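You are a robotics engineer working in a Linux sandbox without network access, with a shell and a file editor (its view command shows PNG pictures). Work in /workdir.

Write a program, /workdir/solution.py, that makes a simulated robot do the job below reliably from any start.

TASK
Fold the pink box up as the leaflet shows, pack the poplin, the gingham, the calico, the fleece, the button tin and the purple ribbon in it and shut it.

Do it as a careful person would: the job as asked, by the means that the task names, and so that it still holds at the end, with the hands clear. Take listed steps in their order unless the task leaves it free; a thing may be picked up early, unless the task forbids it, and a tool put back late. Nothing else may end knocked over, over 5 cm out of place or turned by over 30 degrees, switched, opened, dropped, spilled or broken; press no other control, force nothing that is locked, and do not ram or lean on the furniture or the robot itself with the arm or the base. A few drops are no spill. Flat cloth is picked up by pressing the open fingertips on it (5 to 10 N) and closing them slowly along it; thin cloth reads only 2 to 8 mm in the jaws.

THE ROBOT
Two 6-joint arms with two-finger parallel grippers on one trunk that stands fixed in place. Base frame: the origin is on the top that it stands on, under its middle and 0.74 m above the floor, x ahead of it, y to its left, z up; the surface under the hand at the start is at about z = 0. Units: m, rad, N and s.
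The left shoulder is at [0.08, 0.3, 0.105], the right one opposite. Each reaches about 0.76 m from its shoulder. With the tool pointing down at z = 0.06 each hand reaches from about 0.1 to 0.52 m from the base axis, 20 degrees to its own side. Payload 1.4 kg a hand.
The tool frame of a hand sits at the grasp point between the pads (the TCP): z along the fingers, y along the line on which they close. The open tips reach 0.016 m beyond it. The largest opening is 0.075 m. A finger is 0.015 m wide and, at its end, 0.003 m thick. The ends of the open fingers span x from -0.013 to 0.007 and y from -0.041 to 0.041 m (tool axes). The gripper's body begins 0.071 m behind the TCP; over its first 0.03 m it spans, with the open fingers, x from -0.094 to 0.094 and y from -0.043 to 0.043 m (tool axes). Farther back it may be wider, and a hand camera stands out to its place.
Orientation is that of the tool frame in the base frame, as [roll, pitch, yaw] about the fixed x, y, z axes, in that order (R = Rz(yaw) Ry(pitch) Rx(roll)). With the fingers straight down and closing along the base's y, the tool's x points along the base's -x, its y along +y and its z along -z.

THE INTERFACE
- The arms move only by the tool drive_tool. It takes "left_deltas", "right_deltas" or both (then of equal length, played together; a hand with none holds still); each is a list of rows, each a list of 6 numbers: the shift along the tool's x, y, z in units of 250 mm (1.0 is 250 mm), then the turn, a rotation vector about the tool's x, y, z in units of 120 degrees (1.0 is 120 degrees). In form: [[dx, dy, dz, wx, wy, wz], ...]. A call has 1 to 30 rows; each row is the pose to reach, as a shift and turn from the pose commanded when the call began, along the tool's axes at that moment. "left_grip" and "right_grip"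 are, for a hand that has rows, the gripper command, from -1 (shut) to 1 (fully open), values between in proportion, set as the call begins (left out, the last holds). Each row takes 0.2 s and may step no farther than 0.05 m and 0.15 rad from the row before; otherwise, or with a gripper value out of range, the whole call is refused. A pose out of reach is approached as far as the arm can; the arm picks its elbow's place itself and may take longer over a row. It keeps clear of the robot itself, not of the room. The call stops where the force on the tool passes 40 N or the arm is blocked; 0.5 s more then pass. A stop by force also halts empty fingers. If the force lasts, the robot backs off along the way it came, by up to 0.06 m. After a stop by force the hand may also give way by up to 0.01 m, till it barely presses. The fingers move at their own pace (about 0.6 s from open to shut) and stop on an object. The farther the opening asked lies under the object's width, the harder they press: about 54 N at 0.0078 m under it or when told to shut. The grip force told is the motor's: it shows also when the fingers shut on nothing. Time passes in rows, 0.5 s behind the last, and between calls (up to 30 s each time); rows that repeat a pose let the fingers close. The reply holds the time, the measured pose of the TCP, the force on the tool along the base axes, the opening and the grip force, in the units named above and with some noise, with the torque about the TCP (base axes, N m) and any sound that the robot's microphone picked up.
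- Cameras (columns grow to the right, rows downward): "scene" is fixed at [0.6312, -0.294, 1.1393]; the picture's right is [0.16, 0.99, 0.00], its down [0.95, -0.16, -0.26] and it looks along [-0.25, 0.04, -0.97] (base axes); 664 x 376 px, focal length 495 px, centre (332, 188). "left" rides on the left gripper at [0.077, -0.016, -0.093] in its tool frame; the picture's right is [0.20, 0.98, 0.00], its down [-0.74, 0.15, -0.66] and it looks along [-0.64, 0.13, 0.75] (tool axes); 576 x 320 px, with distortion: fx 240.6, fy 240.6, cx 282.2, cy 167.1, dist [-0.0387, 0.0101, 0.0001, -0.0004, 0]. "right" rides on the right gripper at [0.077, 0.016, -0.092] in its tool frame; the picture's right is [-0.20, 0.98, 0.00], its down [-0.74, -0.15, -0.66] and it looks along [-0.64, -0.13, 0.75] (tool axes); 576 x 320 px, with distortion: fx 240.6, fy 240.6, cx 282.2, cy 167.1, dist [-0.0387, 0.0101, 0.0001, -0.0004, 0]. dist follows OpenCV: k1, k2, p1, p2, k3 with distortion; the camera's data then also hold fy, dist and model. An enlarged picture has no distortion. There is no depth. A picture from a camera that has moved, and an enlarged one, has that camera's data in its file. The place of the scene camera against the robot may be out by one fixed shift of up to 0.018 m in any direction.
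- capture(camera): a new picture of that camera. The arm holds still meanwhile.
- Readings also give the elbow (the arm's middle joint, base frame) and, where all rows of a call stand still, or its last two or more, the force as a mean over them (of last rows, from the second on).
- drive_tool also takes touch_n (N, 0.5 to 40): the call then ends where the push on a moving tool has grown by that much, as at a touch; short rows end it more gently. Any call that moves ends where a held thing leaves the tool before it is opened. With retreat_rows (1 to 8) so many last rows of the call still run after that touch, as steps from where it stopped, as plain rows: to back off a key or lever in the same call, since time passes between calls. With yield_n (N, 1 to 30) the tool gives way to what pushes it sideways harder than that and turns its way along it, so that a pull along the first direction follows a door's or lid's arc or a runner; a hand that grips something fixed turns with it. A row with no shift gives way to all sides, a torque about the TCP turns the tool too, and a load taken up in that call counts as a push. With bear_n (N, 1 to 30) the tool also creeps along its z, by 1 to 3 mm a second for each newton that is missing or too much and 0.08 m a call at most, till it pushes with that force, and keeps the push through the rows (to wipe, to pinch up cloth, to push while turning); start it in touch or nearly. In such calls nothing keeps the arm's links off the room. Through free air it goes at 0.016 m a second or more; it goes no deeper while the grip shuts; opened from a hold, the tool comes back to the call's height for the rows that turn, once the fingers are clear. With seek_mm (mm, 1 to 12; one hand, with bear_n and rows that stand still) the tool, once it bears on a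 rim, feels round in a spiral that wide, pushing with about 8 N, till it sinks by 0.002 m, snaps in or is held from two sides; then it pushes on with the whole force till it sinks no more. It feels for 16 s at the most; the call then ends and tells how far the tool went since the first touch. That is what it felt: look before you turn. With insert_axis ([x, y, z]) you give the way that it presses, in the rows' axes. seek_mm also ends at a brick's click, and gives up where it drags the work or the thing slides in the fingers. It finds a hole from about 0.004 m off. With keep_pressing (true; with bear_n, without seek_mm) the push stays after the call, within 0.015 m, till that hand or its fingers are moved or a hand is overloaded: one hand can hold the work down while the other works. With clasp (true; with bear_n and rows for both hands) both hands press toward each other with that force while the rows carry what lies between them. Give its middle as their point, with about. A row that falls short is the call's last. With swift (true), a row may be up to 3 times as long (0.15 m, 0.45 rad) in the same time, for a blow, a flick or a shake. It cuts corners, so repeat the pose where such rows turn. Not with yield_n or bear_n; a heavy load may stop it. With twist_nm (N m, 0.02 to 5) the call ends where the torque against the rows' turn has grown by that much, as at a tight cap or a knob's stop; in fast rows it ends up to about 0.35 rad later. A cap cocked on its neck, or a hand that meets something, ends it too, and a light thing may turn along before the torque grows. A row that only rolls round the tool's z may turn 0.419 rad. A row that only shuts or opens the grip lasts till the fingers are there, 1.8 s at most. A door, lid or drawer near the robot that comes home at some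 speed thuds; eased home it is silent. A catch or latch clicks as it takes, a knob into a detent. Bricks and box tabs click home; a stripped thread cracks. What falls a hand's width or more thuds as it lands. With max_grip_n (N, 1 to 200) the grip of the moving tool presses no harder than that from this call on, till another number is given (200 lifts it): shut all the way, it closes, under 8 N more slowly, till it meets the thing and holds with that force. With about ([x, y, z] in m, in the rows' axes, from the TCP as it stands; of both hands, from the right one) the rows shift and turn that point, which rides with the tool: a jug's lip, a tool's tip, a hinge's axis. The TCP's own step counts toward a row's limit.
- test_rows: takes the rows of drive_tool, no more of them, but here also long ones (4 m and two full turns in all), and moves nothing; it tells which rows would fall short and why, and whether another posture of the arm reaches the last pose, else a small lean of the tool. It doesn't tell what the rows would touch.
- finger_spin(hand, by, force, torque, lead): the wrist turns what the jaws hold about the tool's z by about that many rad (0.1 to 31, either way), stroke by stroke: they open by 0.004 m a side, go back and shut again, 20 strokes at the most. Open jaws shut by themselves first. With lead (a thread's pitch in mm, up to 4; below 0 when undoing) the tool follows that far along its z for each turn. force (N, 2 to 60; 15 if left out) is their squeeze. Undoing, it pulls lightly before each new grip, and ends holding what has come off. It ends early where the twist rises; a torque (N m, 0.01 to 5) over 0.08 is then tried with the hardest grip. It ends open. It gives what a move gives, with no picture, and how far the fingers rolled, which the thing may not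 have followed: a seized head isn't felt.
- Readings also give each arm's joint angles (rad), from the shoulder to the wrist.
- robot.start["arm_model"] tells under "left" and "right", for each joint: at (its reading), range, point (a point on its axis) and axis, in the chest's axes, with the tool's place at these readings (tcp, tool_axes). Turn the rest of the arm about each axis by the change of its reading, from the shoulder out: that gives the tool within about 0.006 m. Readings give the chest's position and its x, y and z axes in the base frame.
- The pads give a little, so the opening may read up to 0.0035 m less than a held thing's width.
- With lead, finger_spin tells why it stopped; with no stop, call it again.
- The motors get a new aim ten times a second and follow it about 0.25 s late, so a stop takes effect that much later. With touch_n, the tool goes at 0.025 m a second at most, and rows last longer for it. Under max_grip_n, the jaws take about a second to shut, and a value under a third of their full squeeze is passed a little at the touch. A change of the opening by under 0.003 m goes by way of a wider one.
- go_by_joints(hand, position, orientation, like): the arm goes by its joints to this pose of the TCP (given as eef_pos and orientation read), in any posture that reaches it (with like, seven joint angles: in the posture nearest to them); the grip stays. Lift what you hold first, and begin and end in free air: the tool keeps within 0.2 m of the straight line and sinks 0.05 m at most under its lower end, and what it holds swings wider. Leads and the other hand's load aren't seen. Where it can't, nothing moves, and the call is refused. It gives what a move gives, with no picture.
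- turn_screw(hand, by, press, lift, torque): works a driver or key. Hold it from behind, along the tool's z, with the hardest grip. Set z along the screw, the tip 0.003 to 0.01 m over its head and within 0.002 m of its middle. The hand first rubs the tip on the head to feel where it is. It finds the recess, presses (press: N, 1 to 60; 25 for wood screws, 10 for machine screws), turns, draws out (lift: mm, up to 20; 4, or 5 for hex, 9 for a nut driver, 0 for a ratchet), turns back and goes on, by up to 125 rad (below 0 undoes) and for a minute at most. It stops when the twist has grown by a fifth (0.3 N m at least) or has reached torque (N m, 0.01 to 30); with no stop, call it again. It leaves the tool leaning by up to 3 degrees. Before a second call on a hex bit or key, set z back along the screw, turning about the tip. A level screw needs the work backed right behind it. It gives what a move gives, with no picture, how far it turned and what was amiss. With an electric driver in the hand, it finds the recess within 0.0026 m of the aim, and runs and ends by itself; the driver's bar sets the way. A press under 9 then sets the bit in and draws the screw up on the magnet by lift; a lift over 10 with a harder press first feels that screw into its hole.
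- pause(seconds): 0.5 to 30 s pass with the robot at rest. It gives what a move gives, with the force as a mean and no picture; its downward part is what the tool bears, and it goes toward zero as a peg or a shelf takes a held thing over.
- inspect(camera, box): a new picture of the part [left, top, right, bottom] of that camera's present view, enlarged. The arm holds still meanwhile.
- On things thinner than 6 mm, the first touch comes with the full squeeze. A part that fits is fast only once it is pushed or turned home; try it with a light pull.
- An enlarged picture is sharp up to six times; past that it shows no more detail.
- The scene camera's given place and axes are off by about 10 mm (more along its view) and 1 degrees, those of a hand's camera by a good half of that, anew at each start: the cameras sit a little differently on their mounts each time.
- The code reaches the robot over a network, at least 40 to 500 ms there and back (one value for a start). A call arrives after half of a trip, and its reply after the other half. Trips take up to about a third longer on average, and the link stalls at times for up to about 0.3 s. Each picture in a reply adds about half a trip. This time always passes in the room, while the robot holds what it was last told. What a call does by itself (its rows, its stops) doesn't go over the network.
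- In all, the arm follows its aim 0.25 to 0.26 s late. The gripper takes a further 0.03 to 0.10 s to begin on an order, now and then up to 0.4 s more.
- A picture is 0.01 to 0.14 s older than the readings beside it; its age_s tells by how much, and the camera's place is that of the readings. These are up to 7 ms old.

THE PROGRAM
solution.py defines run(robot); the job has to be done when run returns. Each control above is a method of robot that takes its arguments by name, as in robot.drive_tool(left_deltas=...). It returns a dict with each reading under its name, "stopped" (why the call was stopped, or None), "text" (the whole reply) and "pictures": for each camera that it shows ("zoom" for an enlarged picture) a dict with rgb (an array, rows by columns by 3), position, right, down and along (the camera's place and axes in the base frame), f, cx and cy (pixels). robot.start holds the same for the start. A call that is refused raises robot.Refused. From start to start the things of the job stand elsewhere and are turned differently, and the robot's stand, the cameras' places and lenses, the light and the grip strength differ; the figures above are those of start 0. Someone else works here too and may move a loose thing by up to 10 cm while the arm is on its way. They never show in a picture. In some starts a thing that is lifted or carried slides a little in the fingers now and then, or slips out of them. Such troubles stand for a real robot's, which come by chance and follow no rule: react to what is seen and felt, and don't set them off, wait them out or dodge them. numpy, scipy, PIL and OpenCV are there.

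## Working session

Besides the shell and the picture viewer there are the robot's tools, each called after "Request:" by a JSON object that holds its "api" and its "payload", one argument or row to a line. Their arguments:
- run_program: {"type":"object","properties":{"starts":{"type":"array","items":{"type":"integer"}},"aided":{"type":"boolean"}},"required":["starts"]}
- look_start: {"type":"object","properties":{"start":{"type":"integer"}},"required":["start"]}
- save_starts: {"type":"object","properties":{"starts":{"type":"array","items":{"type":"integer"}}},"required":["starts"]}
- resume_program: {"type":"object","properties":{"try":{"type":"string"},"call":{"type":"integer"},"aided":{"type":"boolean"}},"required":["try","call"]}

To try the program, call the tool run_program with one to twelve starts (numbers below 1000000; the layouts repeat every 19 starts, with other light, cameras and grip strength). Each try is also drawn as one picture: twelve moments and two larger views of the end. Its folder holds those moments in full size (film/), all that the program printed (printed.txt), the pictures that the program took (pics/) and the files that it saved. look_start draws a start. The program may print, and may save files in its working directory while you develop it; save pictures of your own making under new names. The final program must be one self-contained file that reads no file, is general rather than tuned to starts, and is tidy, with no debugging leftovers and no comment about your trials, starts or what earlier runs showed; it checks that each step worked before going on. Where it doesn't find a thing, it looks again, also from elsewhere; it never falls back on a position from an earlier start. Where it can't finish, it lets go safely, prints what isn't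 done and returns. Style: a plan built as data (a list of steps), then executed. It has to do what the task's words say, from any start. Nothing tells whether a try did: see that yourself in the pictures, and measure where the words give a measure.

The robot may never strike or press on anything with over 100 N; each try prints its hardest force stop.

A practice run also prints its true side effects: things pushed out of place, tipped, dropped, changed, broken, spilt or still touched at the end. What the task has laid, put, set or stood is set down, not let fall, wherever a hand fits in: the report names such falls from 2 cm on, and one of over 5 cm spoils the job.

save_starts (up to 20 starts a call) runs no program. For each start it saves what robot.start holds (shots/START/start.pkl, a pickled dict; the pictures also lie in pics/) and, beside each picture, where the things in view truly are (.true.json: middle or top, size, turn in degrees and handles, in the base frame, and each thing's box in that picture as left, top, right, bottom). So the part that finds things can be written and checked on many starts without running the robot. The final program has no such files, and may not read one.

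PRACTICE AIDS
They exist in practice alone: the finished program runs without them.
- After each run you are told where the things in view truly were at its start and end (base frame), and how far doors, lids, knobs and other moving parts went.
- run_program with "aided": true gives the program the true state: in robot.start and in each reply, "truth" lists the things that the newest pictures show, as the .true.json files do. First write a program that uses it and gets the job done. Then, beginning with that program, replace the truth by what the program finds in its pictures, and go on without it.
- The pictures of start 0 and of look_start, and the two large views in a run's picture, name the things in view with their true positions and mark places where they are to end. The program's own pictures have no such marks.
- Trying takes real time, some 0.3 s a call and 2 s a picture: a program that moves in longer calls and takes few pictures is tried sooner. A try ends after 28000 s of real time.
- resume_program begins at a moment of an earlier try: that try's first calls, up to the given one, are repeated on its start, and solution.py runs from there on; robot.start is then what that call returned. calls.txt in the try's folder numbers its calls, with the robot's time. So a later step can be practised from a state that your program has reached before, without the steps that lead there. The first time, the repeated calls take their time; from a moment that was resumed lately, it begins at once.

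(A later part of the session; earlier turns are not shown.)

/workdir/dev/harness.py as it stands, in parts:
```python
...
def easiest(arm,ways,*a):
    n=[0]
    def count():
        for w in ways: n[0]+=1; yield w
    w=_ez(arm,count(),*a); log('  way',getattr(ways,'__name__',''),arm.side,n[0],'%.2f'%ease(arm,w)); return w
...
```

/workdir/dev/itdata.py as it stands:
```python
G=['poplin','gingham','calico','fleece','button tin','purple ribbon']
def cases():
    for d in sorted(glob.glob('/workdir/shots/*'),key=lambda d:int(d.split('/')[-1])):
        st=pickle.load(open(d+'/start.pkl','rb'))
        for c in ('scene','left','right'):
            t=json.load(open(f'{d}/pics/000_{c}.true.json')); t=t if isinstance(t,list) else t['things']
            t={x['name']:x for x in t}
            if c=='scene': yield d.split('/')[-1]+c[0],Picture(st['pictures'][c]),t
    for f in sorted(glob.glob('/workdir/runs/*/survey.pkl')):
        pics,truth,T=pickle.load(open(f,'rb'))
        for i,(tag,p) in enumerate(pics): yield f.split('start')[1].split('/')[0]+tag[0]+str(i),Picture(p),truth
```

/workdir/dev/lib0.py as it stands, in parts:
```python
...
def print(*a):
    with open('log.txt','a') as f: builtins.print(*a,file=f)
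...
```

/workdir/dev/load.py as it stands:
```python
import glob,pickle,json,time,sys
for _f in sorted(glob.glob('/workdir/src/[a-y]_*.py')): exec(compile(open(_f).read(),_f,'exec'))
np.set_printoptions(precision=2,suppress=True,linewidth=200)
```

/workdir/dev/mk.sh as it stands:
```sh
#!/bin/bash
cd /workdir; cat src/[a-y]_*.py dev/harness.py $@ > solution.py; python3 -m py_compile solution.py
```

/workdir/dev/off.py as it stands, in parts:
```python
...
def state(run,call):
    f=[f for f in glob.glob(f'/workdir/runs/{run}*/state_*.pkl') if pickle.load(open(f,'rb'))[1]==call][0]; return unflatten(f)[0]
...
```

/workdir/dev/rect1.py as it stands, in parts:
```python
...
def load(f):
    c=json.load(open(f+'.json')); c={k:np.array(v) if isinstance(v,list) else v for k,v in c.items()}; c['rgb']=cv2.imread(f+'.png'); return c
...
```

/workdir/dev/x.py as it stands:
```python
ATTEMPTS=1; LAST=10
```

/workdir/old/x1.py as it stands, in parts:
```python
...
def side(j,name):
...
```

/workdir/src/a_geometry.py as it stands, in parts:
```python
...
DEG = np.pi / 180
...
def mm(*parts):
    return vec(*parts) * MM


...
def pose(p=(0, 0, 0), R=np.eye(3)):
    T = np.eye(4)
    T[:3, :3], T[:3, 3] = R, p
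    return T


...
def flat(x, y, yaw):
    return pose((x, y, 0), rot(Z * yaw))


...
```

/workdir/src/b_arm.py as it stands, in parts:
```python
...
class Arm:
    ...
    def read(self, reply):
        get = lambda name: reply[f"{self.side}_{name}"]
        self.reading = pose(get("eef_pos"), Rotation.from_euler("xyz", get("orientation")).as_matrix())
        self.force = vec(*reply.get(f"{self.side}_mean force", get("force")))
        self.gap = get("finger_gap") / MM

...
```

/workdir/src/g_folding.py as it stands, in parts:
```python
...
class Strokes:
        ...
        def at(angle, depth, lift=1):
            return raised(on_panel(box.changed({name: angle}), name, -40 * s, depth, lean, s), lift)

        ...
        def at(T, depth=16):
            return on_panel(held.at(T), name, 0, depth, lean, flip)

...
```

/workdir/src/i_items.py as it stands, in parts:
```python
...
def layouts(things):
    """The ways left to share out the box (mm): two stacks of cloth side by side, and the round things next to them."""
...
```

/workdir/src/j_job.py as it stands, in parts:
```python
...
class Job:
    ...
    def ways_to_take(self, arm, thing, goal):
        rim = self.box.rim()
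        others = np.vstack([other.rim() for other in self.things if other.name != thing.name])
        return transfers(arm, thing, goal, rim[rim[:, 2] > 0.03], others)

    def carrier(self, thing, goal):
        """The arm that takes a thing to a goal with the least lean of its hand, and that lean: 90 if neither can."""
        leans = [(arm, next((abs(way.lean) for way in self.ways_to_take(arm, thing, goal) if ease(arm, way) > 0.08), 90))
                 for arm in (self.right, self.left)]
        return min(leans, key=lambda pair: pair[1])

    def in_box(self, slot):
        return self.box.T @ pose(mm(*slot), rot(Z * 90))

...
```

```bash
cd /workdir && cat src/i_items.py src/k_plan.py
```

```text
# ---------------------------------------------------------------- the things to pack

THING_HEIGHT, BOARD = 16.5 * MM, 8 * MM
VIEW_CELL, THING_SPAN = 1.5 * MM, 32     # the pictures are laid out in such cells, a thing's looks in so many each way


def ramp(value, none, full):
    return np.clip((value - none) / (full - none), 0, 1)


def colour_maps(rgb):
    """How much each cell of a view from above looks like each colour. The mat's colour is (120, 150, 133)."""
    r, g, b = cv2.split(blur(rgb, 1))
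    total = r + g + b + 30
    red, yellow = (r - g) / total, (g - b) / total
    sharp = rgb.sum(2) + 30
    return {
        "white": ramp(np.hypot(red - 0.012, yellow - 0.022), 0.055, 0.03) * ramp(total, 280, 380),
        "teal": ramp(red, -0.015, -0.04) * ramp(total / cv2.dilate(total, np.ones((35, 35))), 0.62, 0.74),
        "check": ramp(blur(red - 2 * yellow, 1.5), 0.02, 0.06),
        "beige": ramp(np.hypot(red - 0.042, 0.7 * (yellow - 0.074)), 0.03, 0.015),
        "yellow": ramp(yellow, 0.1, 0.15) * ramp(red, 0.11, 0.08),
        "tan": ramp(np.hypot(red - 0.075, yellow - 0.085), 0.04, 0.02),
        "red": ramp(red - yellow, 0.03, 0.09),
        "dark": ramp(total / blur(total, 5), 0.85, 0.6),
        "print": ramp(sharp / cv2.morphologyEx(sharp, cv2.MORPH_CLOSE, np.ones((5, 5))), 0.98, 0.9),
    }


def patch(x, y, length, width):
    return lambda u, v: (abs(u - x) < length / 2) & (abs(v - y) < width / 2)


def ring(inner, outer, y=0):
    return lambda u, v: (inner <= np.hypot(u, v - y)) & (np.hypot(u, v - y) < outer)


def cloth_looks(colour):
    def border(u, v):
        return patch(0, 0, 88, 54)(u, v) & ~patch(0, 0, 78, 44)(u, v)

    return [(colour, patch(-25, 0, 26, 42), 1), (colour, patch(25, 0, 26, 42), 1), ("white", patch(0, 0, 16, 40), 1),
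            (colour, border, -0.6)]


@dataclass(eq=False)
class Thing:
    """A thing to pack. Its looks list colours, the areas (mm) that have them, and below 0 those that don't."""
    name: str
    round: bool
    looks: list
    T: np.ndarray = None        # the middle of its underside, x along its length
    found: bool = False         # whether it has been seen there since it was last handled
    slot: tuple = None          # where in the box it has been put

    def rim(self):
        """Points round the edge of its top."""
        ways = np.array([rot(Z * angle)[:, 0] for angle in range(0, 360, 10)])
        lengths = 22 if self.round else 1 / (abs(ways) / (39, 22, 1)).max(1, keepdims=True)
        return apply(self.T, ways * lengths * MM + Z * THING_HEIGHT)

    def seen_in(self, picture, middle, reach):
        """Its likeliest pose within reach of a point on the surface that bears it, and how alike it looks there."""
        size = np.int32(2 * (np.broadcast_to(reach, 2) / VIEW_CELL + THING_SPAN))
        corner = middle[:2] - size / 2 * VIEW_CELL
        rgb = picture.from_above(picture.balanced, corner, size, VIEW_CELL, middle[2] + THING_HEIGHT)
        hidden = smoothed((rgb.max(2) < 110) & (np.ptp(rgb, axis=2) < 16), 1, 11)
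        colours = {name: np.float32(np.where(hidden, 0.25, image)) for name, image in colour_maps(rgb).items()}
        cells = np.stack(np.meshgrid(*[np.arange(-THING_SPAN, THING_SPAN + 1) * VIEW_CELL / MM] * 2), -1)
        found = []
        for yaw in np.arange(24) * (15 if self.round else 7.5):
            likeness = 1
            for colour, area, weight in self.looks:
                kernel = np.float32(area(*np.moveaxis(cells @ rot(Z * yaw)[:2, :2], -1, 0)))
                share = cv2.matchTemplate(colours[colour], kernel / kernel.sum(), cv2.TM_CCORR)
                likeness = likeness * ((weight < 0) + weight * share)
            _, best, _, cell = cv2.minMaxLoc(likeness)
            found.append((best, yaw, cell))
        best, yaw, cell = max(found)
        return pose((*(corner + (vec(*cell) + THING_SPAN) * VIEW_CELL), middle[2]), rot(Z * yaw)), best


def things_to_pack():
    return [Thing("poplin", False, cloth_looks("teal")), Thing("gingham", False, cloth_looks("check")),
            Thing("calico", False, cloth_looks("beige")), Thing("fleece", False, cloth_looks("yellow")),
            Thing("button tin", True, [("red", ring(0, 6, 6), 1), ("white", ring(10, 15, 6), 1), ("print", patch(0, -7, 24, 4), 1),
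                                      ("print", ring(16, 20), -1)]),
            Thing("purple ribbon", True, [("dark", ring(0, 4.5), 1), ("tan", ring(8, 21), 1), ("tan", ring(23, 28), -0.6)])]


def layouts(things):
    """The ways left to share out the box (mm): two stacks of cloth side by side, and the round things next to them."""
    for side, stacks, row in itertools.product((-58, 58), sorted(set(itertools.permutations((0, 0, 1, 1))))[::-1],
                                               ((-22, 34), (34, -22))):
        slots = [(-side * s, 5, 3 + 16 * stacks[:i].count(s)) for i, s in enumerate(stacks)] + [(side, y, 3) for y in row]
        if all(thing.slot in (None, slot) for thing, slot in zip(things, slots)):
            yield slots


@dataclass
class Transfer:
    lean: float
    gap: float
    grasp: np.ndarray
    carry: list
    place: np.ndarray

    def __iter__(self):
        return iter([self.grasp, self.place] + self.carry)


def transfers(arm, thing, goal, walls, others):
    """Take a thing across its width, and carry it level to a goal, just over the walls and clear of the others."""
    spins = (0, 35, -35, 70, -70) if thing.round else (0, 180)
    for lean, gap, *turns in itertools.product((0, 10, -10, 20, -20, 30, -30, 40, -40), (62, 52), spins, spins):
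        hold = tip_at(Z * (4 + 6 * abs(np.sin(lean * DEG))) * MM, rot(-Y * lean) @ DOWN)
        start, end = [pose(T[:3, 3], (arm.facing(T[:3, 3]) @ DOWN if thing.round else T[:3, :3]) @ rot(Z * turn))
                      for T, turn in zip((thing.T, goal), turns)]
        if ease(arm, [start @ hold, end @ hold]) > 0 and hand_clearance(start @ hold, np.r_[walls, others], gap) > 2 * MM:
            way = [between(start, end, t) for t in np.linspace(0, 1, 8)]
            carry = [raised(T, 51 - T[2, 3] / MM) @ hold for T in way]
            if min(hand_clearance(T, np.r_[walls, others], 52) for T in [end @ hold] + carry) > MM:
                yield Transfer(lean, gap, start @ hold, carry, end @ hold)


# ---------------------------------------------------------------- the plan

# Where the box has to lie for the arms to reach their work: x, y and its turn.
AT_EDGE = "half over the table's edge"
FOR_SIDES = (0.41, -0.33, 90)
FOR_FRONT = (0.35, -0.39, 185)
FOR_BACK_EARS = (0.38, -0.33, 150)
FOR_BACK_WALL = (0.421, -0.308, 138)
BETWEEN_ARMS = (0.31, -0.17, 268)

# What is to be done, where the box lies for it, the step that does it, and that step's arguments.
PLAN = [
    ("find the blank", None, Job.calibrate),
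    ("lift the left side", AT_EDGE, Job.fold, "left side", 45, side_lifts, "left side"),
    ("lift the right side", AT_EDGE, Job.fold, "right side", 45, side_lifts, "right side"),
    ("fold the left side up", FOR_SIDES, Job.fold, "left side", 80, side_folds, "left side"),
    ("fold the right side up", FOR_SIDES, Job.fold, "right side", 80, side_folds, "right side"),
    ("turn the right front ear in", FOR_FRONT, Job.fold, "right front ear", 75, ear_folds, "right front ear"),
    ("turn the left front ear in", FOR_FRONT, Job.fold, "left front ear", 75, ear_folds, "left front ear"),
    ("lift the front wall", FOR_FRONT, Job.fold, "front wall", 15, front_wall_bends),
    ("fold the front wall up", FOR_FRONT, Job.fold, "front wall", 38, front_wall_folds),
    ("bend the front wall over", FOR_FRONT, Job.fold, "wall top", 20, wall_top_folds),
    ("roll the front wall in", FOR_FRONT, Job.roll),
    ("press the front wall home", FOR_FRONT, Job.seat_wall),
    ("turn the right back ear in", FOR_BACK_EARS, Job.fold, "right back ear", 75, ear_folds, "right back ear"),
    ("turn the left back ear in", FOR_BACK_EARS, Job.fold, "left back ear", 75, ear_folds, "left back ear"),
    ("raise the back wall", FOR_BACK_WALL, Job.fold, "back wall", 28, back_wall_bends),
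    ("fold the flap", FOR_BACK_WALL, Job.fold, "flap", 78, lid_edge_folds, "flap", 150, 15),
    ("fold the right wing", BETWEEN_ARMS, Job.fold, "right wing", 38, lid_edge_folds, "right wing", 97, 1),
    ("fold the left wing", BETWEEN_ARMS, Job.fold, "left wing", 38, lid_edge_folds, "left wing", 97, 1),
    ("pack the poplin", BETWEEN_ARMS, Job.pack, "poplin"),
    ("pack the gingham", BETWEEN_ARMS, Job.pack, "gingham"),
    ("pack the calico", BETWEEN_ARMS, Job.pack, "calico"),
    ("pack the fleece", BETWEEN_ARMS, Job.pack, "fleece"),
    ("pack the button tin", BETWEEN_ARMS, Job.pack, "button tin"),
    ("pack the purple ribbon", BETWEEN_ARMS, Job.pack, "purple ribbon"),
    ("tuck the lid's wings in", BETWEEN_ARMS, Job.tuck_wings),
    ("shut the lid", None, Job.shut),
]
ATTEMPTS = 6


def carry_out(job, place, action, *arguments):
    """Do one step of the plan; after a failure, let go, look at what there is now and try again."""
    for attempt in range(ATTEMPTS):
        try:
            if attempt:
                job.recover()
            if place is AT_EDGE:
                job.slide_to_edge()
            elif place:
                job.bring(place)
            return action(job, *arguments)
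        except Failed:
            if attempt == ATTEMPTS - 1:
                raise


def run(robot):
    job = Job(robot)
    for number, (title, *step) in enumerate(PLAN):
        try:
            carry_out(job, *step)
        except Failed as failure:
            print(f"Could not {title}: {failure}.")
            print("Not done:", "; ".join(step[0] for step in PLAN[number:]))
            break
    else:
        print("The box is folded, packed and shut.")
    try:
        job.withdraw()
    except Failed as failure:
        print(f"The hands could not be parked: {failure}.")
```

```bash
cd /workdir && cat src/j_job.py; cat dev/t4.py dev/off.py dev/st.sh dev/l3.sh dev/l2.sh
```

```text
# ---------------------------------------------------------------- the job

SURE, LIKELY = 0.65, 0.45       # shares of the box's outline that the pictures confirm
ALIKE, FAINTLY = 0.4, 0.25      # how much like itself a thing has to look: anywhere, and where it is expected


def viewpoints(arm, target, above=80):
    """Poses from which the hand's camera looks at a point, from different sides."""
    for back, spin in itertools.product((0.1, 0.17, 0.04), (0, 45, -45, 90, -90)):
        R = arm.facing(target, 5, spin)
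        T = arm.within_reach(pose(target * LEVEL + back * unit(R[:, 0] * LEVEL) + Z * max(125, above + 16) * MM, R))
        if arm.slack(T) > 0.03 and apply(T, HAND_HULL)[:, 0].min() > min(0.16, target[0] - 0.07):
            yield T


class Job:
    """The steps of the work. Each looks at what is there, can be tried again, and checks its effect."""

    def __init__(self, robot):
        self.body = Body(robot)
        self.left, self.right = self.body.arms
        self.table = Table(self.right.foot)
        self.things = things_to_pack()
        self.box = None
        self.before = None      # the box as it was when it was last seen
        self.doubt = {}         # by how many degrees the creases that were worked since then may be off

    # ---- getting about

    @property
    def headroom(self):
        """The height (mm) above which a hand is clear of the box, however its creases have come to rest."""
        if not self.box:
            return 50
        boxes = [self.box.changed({name: self.box.angles[name] + k * spread for name, spread in self.doubt.items()})
                 for k in (-2, -1, 0, 1)]
        return max(25, *(box.rim()[:, 2].max() / MM for box in boxes + [self.before])) + 25

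    def other(self, arm):
        return self.left if arm is self.right else self.right

    def travel(self, arm, T, **options):
        self.body.travel(arm, T, self.headroom, **options)

    def park(self, arm):
        if not arm.parked:
            self.body.travel(arm, arm.parking, max(self.headroom, 90))

    def let_go(self):
        """Open the jaws a little, and draw the hands straight back."""
        for arm in self.body.arms:
            if not arm.parked and apply(arm.goal, TIP)[2] < self.headroom * MM:
                self.body.relax(arm)
                self.body.move(arm, [arm.now], gap=min(OPEN, arm.gap + 20), rest=3, max_grip_n=200)
                self.body.move(arm, [arm.within_reach(raised(arm.goal @ pose(mm(0, 0, -45)), 5))], step=15)

    def withdraw(self):
        self.let_go()
        for arm in self.body.arms:
            self.park(arm)

    def recover(self):
        self.let_go()
        if self.box:
            self.doubt = {name: 25 for name in self.doubt}
            self.look()

    # ---- looking

    def calibrate(self):
        """Find the flat blank, and fit the arms and the cameras to what the hands see of it."""
        body = self.body
        for arm in body.arms:
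            self.park(arm)
        before = body.picture()
        T = find_blank(before)[0]
        first = Box(T).fitted([before], {}, 5)[0]
        seen = []
        for arm, count in ((self.right, 12), (self.left, 9)):
            pictures = []
            for P in calibration_poses(arm, T, count):
                self.travel(arm, P, gap=OPEN)
                pictures.append(body.picture(arm))
            self.park(arm)
            scene = body.picture()
            if apart(first.T, first.fitted([scene], {}, 20)[0].T)[0] > 3 * MM:
                raise Failed("the blank has been moved")
            if arm is self.right:
                T = roughly_placed(pictures, T)
            fit_arm(arm, pictures, T)
            seen += pictures
        body.scene_camera = scene.camera = before.camera = scene_camera(scene, T)
        self.box = self.before = Box(T)
        self.travel(self.right, next(viewpoints(self.right, vec(0.52, -0.4, 0))))
        self.table.update(seen + [scene, body.picture(), body.picture(self.right)], self.box)

    def look(self):
        """Find the box again, and how far the creases that are in doubt are folded."""
        arm = self.right
        self.park(self.left)
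        if self.box.angles["back wall"] > 10:
            self.doubt = {"back wall": 4, **self.doubt}
        for T in itertools.islice(viewpoints(arm, self.box.T[:3, 3], self.headroom), 3):
            self.travel(arm, T, gap=OPEN)
            pictures = [self.body.picture(), self.body.picture(arm)]
            box, share = self.box.fitted(pictures, self.doubt, 20)
            if share < SURE:
                guesses = [self.box, self.before, self.box.searched(pictures), self.before.searched(pictures)]
                box, share = max((guess.fitted(pictures, self.doubt, 20) for guess in guesses), key=lambda fit: fit[1])
            if share >= LIKELY:
                self.box, self.before, self.doubt = box, box, {}
                return
        raise Failed("the box is not to be seen as it should be")

    def check_box(self, picture):
        """Make sure that the box has stayed where it was while a hand was on its way."""
        box, share = self.box.fitted([self.body.picture(), picture], {}, 15)
        shift, turn = apart(box.T, self.box.T)
        if shift > 7 * MM or turn > 3 or share < LIKELY / 2:
            raise Failed("the box has moved")

    def come_to_box(self, arm, T, gap):
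        self.travel(arm, T, gap=gap)
        self.check_box(self.body.picture(arm))

    def expect(self, name, least, most=105):
        if not least <= self.box.angles[name] <= most:
            raise Failed(f"the {name} stands at {self.box.angles[name]:.0f} degrees")

    # ---- moving the box

    def slide(self, way, spots=FLOOR_SPOTS, spins=range(-90, 270, 45)):
        arm = self.right
        poses = easiest(arm, slides(arm, way, spots, spins))
        self.come_to_box(arm, poses[0], OPEN)
        self.body.move(arm, poses[:-2], step=15, turn=5, rest=1)
        self.body.move(arm, poses[-2:])
        self.park(arm)
        self.box = self.box.at(find_blank(self.body.picture())[0])
        self.look()

    def turn_blank(self, angle):
        """Turn the flat blank by one of its wings, or first shift it to where there is room for that."""
        def room_needed(spot):
            way = swivel(self.box, spot, angle)
            return self.table.clearing(map(Box, way), [apply(T, spot) for T in way])

        spot = min(WING_SPOTS, key=lambda spot: norm(room_needed(spot)))
        if norm(room_needed(spot)) > 0.012:
            self.slide(self.table.way(self.box, pose(room_needed(spot)) @ self.box.T))
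        else:
            self.slide(swivel(self.box, spot, angle), [spot], (0, 180))

    def slide_to_edge(self):
        """Slide the flat blank till its front half hangs over the table's edge."""
        goal = self.table.clear_place(self.box.at(flat(self.table.edge, -0.33, 90)))
        for _ in range(16):
            miss, turn = (goal - self.box.T)[:3, 3], wrap(90 - yaw_of(self.box.T))
            if abs(turn) > (7 if norm(miss) < 0.06 else 4):
                self.turn_blank(np.clip(turn, -40, 40))
            elif abs(miss[0]) > 0.008 or abs(miss[1]) > 0.025:
                self.slide(self.table.way(self.box, pose(miss) @ self.box.T))
            else:
                return
        raise Failed("the blank does not follow the fingertips")

    def pinch(self, arm, plan):
        body = self.body
        self.come_to_box(arm, plan.approach[0], plan.gap)
        body.move(arm, plan.approach[1:], step=15, rest=1)
        body.move(arm, plan.work[:1], gap=0, rest=4)
        if not 0.8 < arm.gap < 5:
            raise Failed("the jaws have missed the card")
        self.doubt = {name: 15 for name, angle in plan.result.angles.items() if angle != self.box.angles[name]}
        body.move(arm, plan.work[1:], step=25, turn=6, rest=1)
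        if plan.dwell:
            body.wait(plan.dwell)
        if arm.gap < 0.8:
            raise Failed("the card has slipped from the jaws")
        self.box = plan.result
        body.move(arm, plan.back, step=25, rest=1)
        body.grip(arm, 22)
        body.move(arm, [arm.within_reach(T) for T in plan.retreat])

    def bring(self, station):
        """Carry the box to where the arms can do the next thing, unless it lies about there."""
        for _ in range(4):
            goal = self.table.clear_place(self.box.at(flat(*station)))
            shift, turn = apart(self.box.T, goal)
            if shift < 0.02 and turn < 6:
                return
            way = self.table.way(self.box, goal, share=1 / (turn // 72 + 1))
            self.pinch(self.right, easiest(self.right, carries(self.right, self.box, way)))
            self.look()
        raise Failed("the box does not go where it is carried")

    # ---- folding

    def fold(self, name, least, planner, *arguments):
        """Fold a crease so far that it comes to rest at the least angle or more."""
        arm = self.left if name == "left wing" else self.right
        if self.box.angles[name] < least:
            plan = easiest(arm, planner(arm, self.box, *arguments))
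            self.park(self.other(arm))
            self.pinch(arm, plan)
            self.look()
        self.expect(name, least)

    def follow(self, arm, strokes, step):
        self.come_to_box(arm, *strokes[0])
        for T, gap in strokes[1:]:
            with contextlib.suppress(Slipped):      # card that only brushes both pads counts as held
                self.body.move(arm, [T], gap=gap, step=step, turn=4, rest=1)

    def roll(self):
        """Roll the front wall over the ears, and stroke it down with a light grip till both tabs have clicked."""
        arm, body = self.right, self.body
        rolled = self.box.changed({**ROLLED, **dict.fromkeys(("left side", "right side", "left front ear", "right front ear"), 90)})
        above, high, low = easiest(arm, wall_strokes(arm, rolled), 0.03)
        if self.box.angles["front wall"] < 75:
            self.follow(arm, easiest(arm, rolls(arm, self.box)).steps, step=8)
        else:
            self.follow(arm, [(above, 30), (high, 30)], step=15)
        self.box, self.before, self.doubt = rolled, rolled.changed(UNROLLED), {"front wall": 10}
        for squeeze in (5, 8, 12):
            with contextlib.suppress(Slipped):
                body.grip(arm, 0, max_grip_n=squeeze)
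                if not 6 < arm.gap < 13:
                    raise Failed("the front wall does not lie round the ears")
                body.move(arm, [low], step=6, rest=5)
            body.grip(arm, 20, max_grip_n=200)
            body.move(arm, [high], step=15)
            if body.clicks >= 2:
                break
        else:
            raise Failed("the front wall's tabs have not clicked home")
        body.move(arm, [above], step=15)
        self.before, self.doubt = rolled, {}
        self.look()

    def seat_wall(self):
        """Press the rolled wall down till its top lies level."""
        arm, body = self.right, self.body
        above, *down, touch, clear = easiest(arm, presses(arm, apply(self.box.T, mm(0, -66, 42)), 22, self.box.T[:3, 0]))
        self.come_to_box(arm, above, OPEN)
        body.settle(arm, above)
        body.move(arm, down, step=6, rest=1)
        body.wait(6)
        borne = abs(arm.lag(touch)[2]) < 10
        body.move(arm, [touch, clear], step=10)
        if not borne:
            raise Failed("the fingertips have missed the front wall")
        self.look()

    # ---- packing

    def bearing(self, thing, picture, point):
        """The height of what a thing lies on: the box's floor or a cloth in it, the bare mat, or else the board."""
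        local = apply(inv(self.box.T), point) / MM
        if (abs(local[:2]) < (100, 70)).all():
            under = [other.slot for other in self.things if other.slot and not other.round and other is not thing]
            return max([3] + [z + 16 for x, _, z in under if abs(x - local[0]) < 25]) * MM
        pixels = picture.project(np.array([point * LEVEL + rot(Z * a) @ mm(48, 0, 0) for a in range(0, 360, 10)]))[0]
        mat, lit = (sample(np.float32(mask), pixels).sum() for mask in (picture.mat, picture.rgb.max(2) > 100))
        return 0 if mat > 0.65 * lit else BOARD

    def sight(self, thing, picture, middle, reach, least=FAINTLY):
        """Note where a thing lies, if the picture shows it within reach of a point."""
        T, likeness = thing.seen_in(picture, middle, reach)
        if likeness > least / 2:
            T, likeness = thing.seen_in(picture, vec(*T[:2, 3], self.bearing(thing, picture, T[:3, 3])), 0.025)
        thing.found = likeness > least
        if thing.found:
            thing.T = T

    def views_of(self, point, first, count):
        """Pictures of a point on the table, taken by a hand from different sides."""
        arm = self.left if point[1] > -0.05 else self.right
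        for T in itertools.islice(viewpoints(arm, point, self.headroom), first, first + count):
            self.park(self.other(arm))
            self.travel(arm, T, gap=OPEN)
            yield self.body.picture(arm)

    def find_things(self):
        """Look for the things whose place isn't known: where they were last, from above, then all over the table."""
        def search(last):
            for picture in [] if last is None else self.views_of(last[:3, 3], 0, 3):
                yield picture, vec(*last[:2, 3], BOARD), 0.11, FAINTLY
            for arm in self.body.arms:
                self.park(arm)
            yield self.body.picture(), vec(0.32, 0, BOARD), (0.22, 0.4), ALIKE
            for view, y, x in itertools.product((0, 1, 2), (0.12, 0.25, 0, -0.15), (0.36, 0.24)):
                for picture in self.views_of(vec(x, y, 0), view, 1):
                    yield picture, vec(x, y, BOARD), 0.15, FAINTLY if view == 2 else ALIKE

        views = search(next((thing.T for thing in self.things if not thing.found), None))
        while missing := [thing for thing in self.things if not thing.found]:
            view = next(views, None)
            if not view:
                raise Failed(f"the {missing[0].name} is nowhere to be seen")
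            for thing in missing:
                self.sight(thing, *view)

    def ways_to_take(self, arm, thing, goal):
        rim = self.box.rim()
        others = np.vstack([other.rim() for other in self.things if other.name != thing.name])
        return transfers(arm, thing, goal, rim[rim[:, 2] > 0.03], others)

    def carrier(self, thing, goal):
        """The arm that takes a thing to a goal with the least lean of its hand, and that lean: 90 if neither can."""
        leans = [(arm, next((abs(way.lean) for way in self.ways_to_take(arm, thing, goal) if ease(arm, way) > 0.08), 90))
                 for arm in (self.right, self.left)]
        return min(leans, key=lambda pair: pair[1])

    def in_box(self, slot):
        return self.box.T @ pose(mm(*slot), rot(Z * 90))

    def pick(self, arm, thing, goal):
        """Take hold of a thing where the hand's own camera sees it from right above."""
        body, expected = self.body, thing.T
        self.park(self.other(arm))
        self.travel(arm, easiest(arm, self.ways_to_take(arm, thing, goal)).carry[0], gap=OPEN)
        self.sight(thing, body.picture(arm), expected[:3, 3], 0.11)
        if not thing.found or apart(expected, thing.T)[0] > 0.03:
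            raise Failed(f"the {thing.name} is not where it was seen")
        plan = easiest(arm, self.ways_to_take(arm, thing, goal))
        self.travel(arm, plan.carry[0], gap=plan.gap, rest=1)
        body.settle(arm, plan.carry[0])
        thing.found = False
        body.move(arm, [plan.grasp], step=12, rest=1)
        if arm.lag(plan.grasp)[2] > 10:
            raise Failed(f"the fingers do not get down beside the {thing.name}")
        body.settle(arm, plan.grasp, 3, tries=1)
        body.grip(arm, 0, max_grip_n=25)
        if not 36 < arm.gap < 48:
            raise Failed(f"the jaws have missed the {thing.name}")
        return plan

    def set_down(self, arm, T, above):
        self.body.move(arm, [T], step=10, rest=1)
        self.body.grip(arm, 51, max_grip_n=200)
        self.body.move(arm, [above], step=15)

    def transfer(self, arm, thing, goal):
        body = self.body
        plan = self.pick(arm, thing, goal)
        over, in_hand = plan.carry[-1], inv(plan.place) @ goal
        try:
            body.move(arm, plan.carry[:1], step=15, rest=1)
            body.move(arm, plan.carry[1:], step=25, rest=1)
            body.settle(arm, over, 2)
            picture = body.picture(arm)
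            self.check_box(picture)
            held = (arm.now @ in_hand)[:3, 3]
            T, likeness = thing.seen_in(picture, held, 0.025)
            back = pose((held - T[:3, 3]) * (likeness > FAINTLY and norm(held - T[:3, 3]) > 5 * MM))
            body.move(arm, [back @ over])
            self.set_down(arm, back @ plan.place, over)
        except Slipped:
            thing.T = arm.now @ in_hand
            raise
        except Failed:
            body.move(arm, [raised(arm.goal, (over - arm.goal)[2, 3] / MM), plan.carry[0]], step=25, rest=1)
            self.set_down(arm, plan.grasp, plan.carry[0])
            raise
        thing.T = goal
        body.grip(arm, OPEN)
        self.sight(thing, body.picture(arm), goal[:3, 3], 0.06)
        self.find_things()
        if apart(goal, thing.T)[0] > 0.012:
            raise Failed(f"the {thing.name} does not lie where it was put")

    def pass_on(self, thing, goal):
        """Put a thing on the bare mat, at a place from which a hand can take it on to a goal."""
        places = [flat(x, y, yaw) for x in np.arange(0.2, 0.42, 0.04) for y in np.arange(-0.1, 0.2, 0.04) for yaw in (0, 60, 120)]
        for place in sorted(places, key=lambda place: apart(place, goal)[0]):
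            others = np.vstack([self.box.rim()] + [other.T[:3, 3] for other in self.things])
            if min(self.table.room_at(place[None, :3, 3])[0] + 0.025, norm((others - place[:3, 3]) * LEVEL).min()) > 0.07:
                arm, lean = self.carrier(thing, place)
                if lean < 90 and self.carrier(replace(thing, T=place), goal)[1] < 30:
                    return self.transfer(arm, thing, place)
        raise Failed(f"the {thing.name} is out of reach")

    def pack(self, name):
        thing = next(thing for thing in self.things if thing.name == name)
        self.find_things()
        lean = functools.cache(lambda i, slot: self.carrier(self.things[i], self.in_box(slot))[1])
        rest = range(self.things.index(thing), len(self.things))
        slot = min(layouts(self.things), key=lambda slots: sum(lean(i, slots[i]) ** 2 for i in rest))[rest[0]]
        goal = self.in_box(slot)
        if lean(rest[0], slot) == 90:
            self.pass_on(thing, goal)
        self.transfer(self.carrier(thing, goal)[0], thing, goal)
        thing.T, thing.slot = goal, slot

    # ---- shutting the lid

    def swing_lid(self, cage):
        """The left hand holds the tray down while the right one brings the lid over it."""
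        body, left, right = self.body, self.left, self.right
        swing, hold = easiest(right, swings(right, self.box, cage), 0.06), easiest(left, holds(left, self.box), 0.06)
        self.come_to_box(right, swing[0], OPEN)
        self.come_to_box(left, hold[0], 50)
        body.move(left, hold[1:], step=12, rest=1)
        self.doubt = {"back wall": 12, "lid": 20, "left wing": 15, "right wing": 15}
        body.move(right, swing[1:], step=12, rest=1)
        body.move(left, [hold[1], hold[0], moved_along(self.box, hold[0], -130, 0, 10)], step=15)

    def tuck_wings(self):
        """With the jaws astride the lid's side edges, the hands press the wings in and lower the lid."""
        body, left = self.body, self.left
        if self.box.lid_angle > 135:
            return
        self.doubt = {"back wall": 8, "lid": 3, "left wing": 8, "right wing": 8}
        self.look()
        cage = [easiest(arm, cages(arm, self.box), 0.06) for arm in body.arms]
        self.swing_lid(cage[1])
        above, *down = cage[0].approach
        body.move(left, left.swing_to(left.goal, moved_along(self.box, above, -80, 0, 0)) + [above], gap=OPEN, step=20)
        body.settle(left, above)
        body.move(left, down, step=10)
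        for row, aims in zip(zip(cage[0].squeeze, cage[1].squeeze), zip(cage[0].aims, cage[1].aims)):
            body.move_together(body.arms, [row], step=5, turn=2, rest=1)
            for arm, T in zip(body.arms, aims):
                arm.correct(T, 0.5)
        body.move_together(body.arms, zip(cage[0].lowering, cage[1].lowering), step=5, turn=2, rest=1)
        body.move_together(body.arms, zip(cage[0].retreat, cage[1].retreat), step=10)
        self.box = self.box.changed({"back wall": 88, "lid": 65, "left wing": 87, "right wing": 87})
        self.look()
        self.expect("lid", 135 - self.box.angles["back wall"])

    def shut(self):
        """Draw the flap in behind the front wall, and press the lid home."""
        arm, body = self.right, self.body
        self.tuck_wings()
        *tuck, (pressed, _), (home, _), (above, _) = easiest(arm, flap_tucks(arm, self.box)).steps
        self.doubt = {"back wall": 5, "lid": 12}
        self.follow(arm, tuck, step=5)
        if arm.lag(home)[2] > 8:
            raise Failed("the lid does not go down")
        body.move(arm, [pressed], step=6, rest=1)
        body.wait(20)
        body.move(arm, [home, above], step=10)
        self.box = self.box.changed(dict.fromkeys(("back wall", "lid", "flap"), 90))
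        self.look()
        self.expect("back wall", 84)
        self.expect("lid", 176 - self.box.angles["back wall"], 180)


exec(open('/workdir/dev/off.py').read()); exec(open('/workdir/dev/itdata.py').read())
j=state('079',553)
for s in range(19):
    T={}
    for f in glob.glob(f'/workdir/shots/{s}/pics/*.true.json')+glob.glob(f'/workdir/shots/{s+19}/pics/*.true.json'):
        d=json.load(open(f)); d=d if isinstance(d,list) else d['things']
        for t in d: T[t['name']]=t
    if not all(g in T for g in G): print(s,'missing'); continue
    c=np.mean([T[g]['centre'] for g in G],0); yaw=np.median([T[g]['yaw'] for g in G]); ext=.11*(abs(np.cos(yaw*DEG))+abs(np.sin(yaw*DEG)))
    j.box=j.box.at(flat(.31,min(-.17,c[1]-ext-.125),268)); t0=time.time()
    for t in j.things: t.T=flat(*T[t.name]['centre'][:2],T[t.name]['yaw'])@pose(mm(8,0,8))
    car=functools.cache(lambda i,slot:j.carrier(j.things[i],j.in_box(slot)))
    sl=min(layouts(j.things),key=lambda sl:sum(not car(i,sl[i]) for i in range(6))); t1=time.time()-t0
    def info(i):
        a=car(i,sl[i])
        if not a: return 'NONE'
        w=easiest(a,transfers(a,j.box,j.things[i],j.in_box(sl[i]))); return '%s%4d l%2.0f c%2.0f'%(a.side[0],sl[i][0],np.arccos(min(1,-w.grasp[2,2]))/DEG,min(99,hand_clearance(w.grasp,j.box.rim(),62)*1e3))
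    print(s,'%.2f'%j.box.T[1,3],' | '.join(info(i) for i in range(6)),'%.1fs'%t1)
exec(open('/workdir/dev/load.py').read())
import os
_h=open('/workdir/dev/harness.py').read(); exec(_h[:_h.index('_fitted=Box.fitted')]); exec(_h[_h.index('def why'):_h.index('def run(')])
def log(*a): print(*a)
def state(run,call):
    f=[f for f in glob.glob(f'/workdir/runs/{run}*/state_*.pkl') if pickle.load(open(f,'rb'))[1]==call][0]; return unflatten(f)[0]
def why(arm,Ts):
    o=[]
    for T in Ts:
        q=arm.joints(T); m=np.minimum(q-JOINT_LOW,JOINT_HIGH-q); s=arm.slack(T); o.append((round(float(s),2),'post' if s<m.min()-1e-9 else 'J%d'%(m.argmin()+1),len(o)))
    return min(o)
exec(open('/workdir/dev/clash.py').read())
#!/bin/bash
# st.sh run: failures and last checkpoint of each start
cd /workdir; for d in $(ls -d runs/$1*); do echo "$d: $(grep '^==' $d/log.txt | tail -1)"; awk '/^==/{s=$2+1} /^(FAILED|Trace|STOP)|thud/{print "  ["s+0"] "$0}' $d/log.txt | cut -c1-170 | uniq | tail -${2:-12}; done
#!/bin/bash
V=1 /workdir/dev/lg.sh "$1" | grep -v '^STOP.*left the tool\|  way\|FAILED.*slipped' | sed 's/ \(LS\|RS\|LBE\|RBE\|LFE\|RFE\)-\?[0-9]*//g' | cut -c1-160
#!/bin/bash
V=$V /workdir/dev/lg.sh "$1" 's/ \(LS\|RS\|LFE\|RFE\|FW\|WT\|IW\|LBE\|RBE\)[0-9]*//g; s/ gap 7[45].[0-9]//' | grep -v '  way'
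```

```bash
cd /workdir && cat > dev/t4.py <<'EOF'
exec(open('/workdir/dev/off.py').read()); exec(open('/workdir/dev/itdata.py').read())
j=state('079',553)
for s in range(19):
    T={}
    for f in glob.glob(f'/workdir/shots/{s}/pics/*.true.json')+glob.glob(f'/workdir/shots/{s+19}/pics/*.true.json'):
        d=json.load(open(f)); d=d if isinstance(d,list) else d['things']
        for t in d: T[t['name']]=t
    if not all(g in T for g in G): print(s,'missing'); continue
    c=np.mean([T[g]['centre'] for g in G],0); yaw=np.median([T[g]['yaw'] for g in G]); ext=.11*(abs(np.cos(yaw*DEG))+abs(np.sin(yaw*DEG)))
    j.box=j.box.at(flat(.31,min(-.17,c[1]-ext-.125),268)); t0=time.time()
    for t in j.things: t.T=flat(*T[t.name]['centre'][:2],T[t.name]['yaw'])@pose(mm(8,0,8)); t.slot=None
    out=[]; tm=0
    for k,thing in enumerate(j.things):
        t0=time.time()
        lean = functools.cache(lambda i, slot: j.carrier(j.things[i], j.in_box(slot))[1])
        rest=range(k,6)
        slot = min(layouts(j.things), key=lambda slots: sum(lean(i, slots[i]) ** 2 for i in rest))[k]
        tm=max(tm,time.time()-t0)
        goal=j.in_box(slot); a,l=j.carrier(thing,goal)
        if l==90: out.append('NONE')
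        else:
            w=easiest(a,j.ways_to_take(a,thing,goal)); out.append('%s%4d l%3.0f g%d'%(a.side[0],slot[0],w.lean,w.gap))
        thing.T,thing.slot=goal,slot
    print(s,'%.2f'%j.box.T[1,3],' | '.join(out),'%.1fs'%tm)
EOF
python3 dev/t4.py
```

```text
0 -0.18 l -58 l 20 g62 | l -58 l 20 g62 | r   0 l  0 g62 | r   0 l 20 g62 | r  58 l  0 g62 | r  58 l 10 g62 2.9s
1 -0.22 r  58 l 10 g62 | r  58 l  0 g62 | r   0 l 10 g62 | r   0 l  0 g62 | r -58 l 10 g62 | r -58 l  0 g62 2.7s
2 -0.18 l -58 l 20 g62 | r -58 l 10 g62 | r   0 l 10 g62 | r   0 l  0 g62 | r  58 l  0 g62 | r  58 l 10 g62 2.6s
3 -0.19 r  58 l 10 g62 | r  58 l  0 g62 | r   0 l 20 g62 | r   0 l  0 g62 | l -58 l 10 g62 | r -58 l 10 g62 3.3s
4 -0.17 r  58 l  0 g62 | r  58 l 20 g62 | r   0 l 10 g62 | l   0 l-20 g62 | r -58 l 10 g62 | l -58 l 10 g62 3.5s
5 -0.17 r -58 l 10 g62 | l -58 l 20 g62 | r   0 l  0 g62 | r   0 l 10 g62 | r  58 l  0 g62 | r  58 l 10 g62 2.8s
6 -0.17 r -58 l 20 g62 | l -58 l 20 g62 | r   0 l 10 g62 | l   0 l-20 g62 | r  58 l  0 g62 | r  58 l 20 g62 3.5s
7 -0.17 l -58 l 20 g62 | l -58 l 20 g62 | l   0 l 30 g62 | l   0 l 30 g62 | r  58 l  0 g62 | r  58 l  0 g62 3.7s
8 -0.17 r  58 l  0 g62 | r  58 l 20 g62 | r   0 l 20 g62 | l   0 l-20 g62 | l -58 l 10 g62 | l -58 l 20 g62 4.2s
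9 -0.28 r   0 l-20 g62 | r -58 l  0 g62 | r -58 l-20 g62 | r   0 l  0 g62 | r  58 l  0 g62 | r  58 l 10 g62 3.2s
10 -0.21 r  58 l 10 g62 | r  58 l  0 g62 | r   0 l 10 g62 | r   0 l  0 g62 | r -58 l  0 g62 | r -58 l  0 g62 2.5s
11 -0.21 r  58 l  0 g62 | r  58 l  0 g62 | r   0 l  0 g62 | r   0 l  0 g62 | r -58 l 20 g62 | r -58 l 20 g62 2.9s
12 -0.28 r -58 l  0 g62 | r -58 l  0 g62 | r   0 l  0 g62 | r   0 l-10 g62 | r  58 l  0 g62 | r  58 l 10 g62 2.6s
13 -0.23 l -58 l 40 g62 | r -58 l 10 g62 | r   0 l  0 g62 | r   0 l 10 g62 | r  58 l  0 g62 | r  58 l 10 g62 2.3s
14 -0.17 l   0 l 30 g62 | r  58 l 10 g62 | l   0 l-20 g62 | r  58 l 10 g62 | l -58 l 10 g62 | r -58 l 20 g62 4.5s
15 -0.17 l -58 l 20 g62 | l -58 l 20 g62 | r   0 l  0 g62 | r   0 l  0 g62 | r  58 l  0 g62 | r  58 l  0 g62 3.0s
16 -0.17 r  58 l  0 g62 | r  58 l  0 g62 | l   0 l 30 g62 | l   0 l 30 g62 | l -58 l 10 g62 | l -58 l 20 g62 4.3s
17 -0.23 r  58 l 10 g62 | r  58 l  0 g62 | r   0 l 10 g62 | r   0 l  0 g62 | r -58 l 10 g62 | r -58 l  0 g62 2.7s
18 -0.17 r  58 l  0 g62 | r  58 l 10 g62 | r   0 l  0 g62 | r   0 l 20 g62 | r -58 l 10 g62 | l -58 l 10 g62 3.4s
```

```bash
cd /workdir && echo "" > dev/x.py && dev/mk.sh dev/x.py && cp -r src old/src4
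```

```text
(no output)
```

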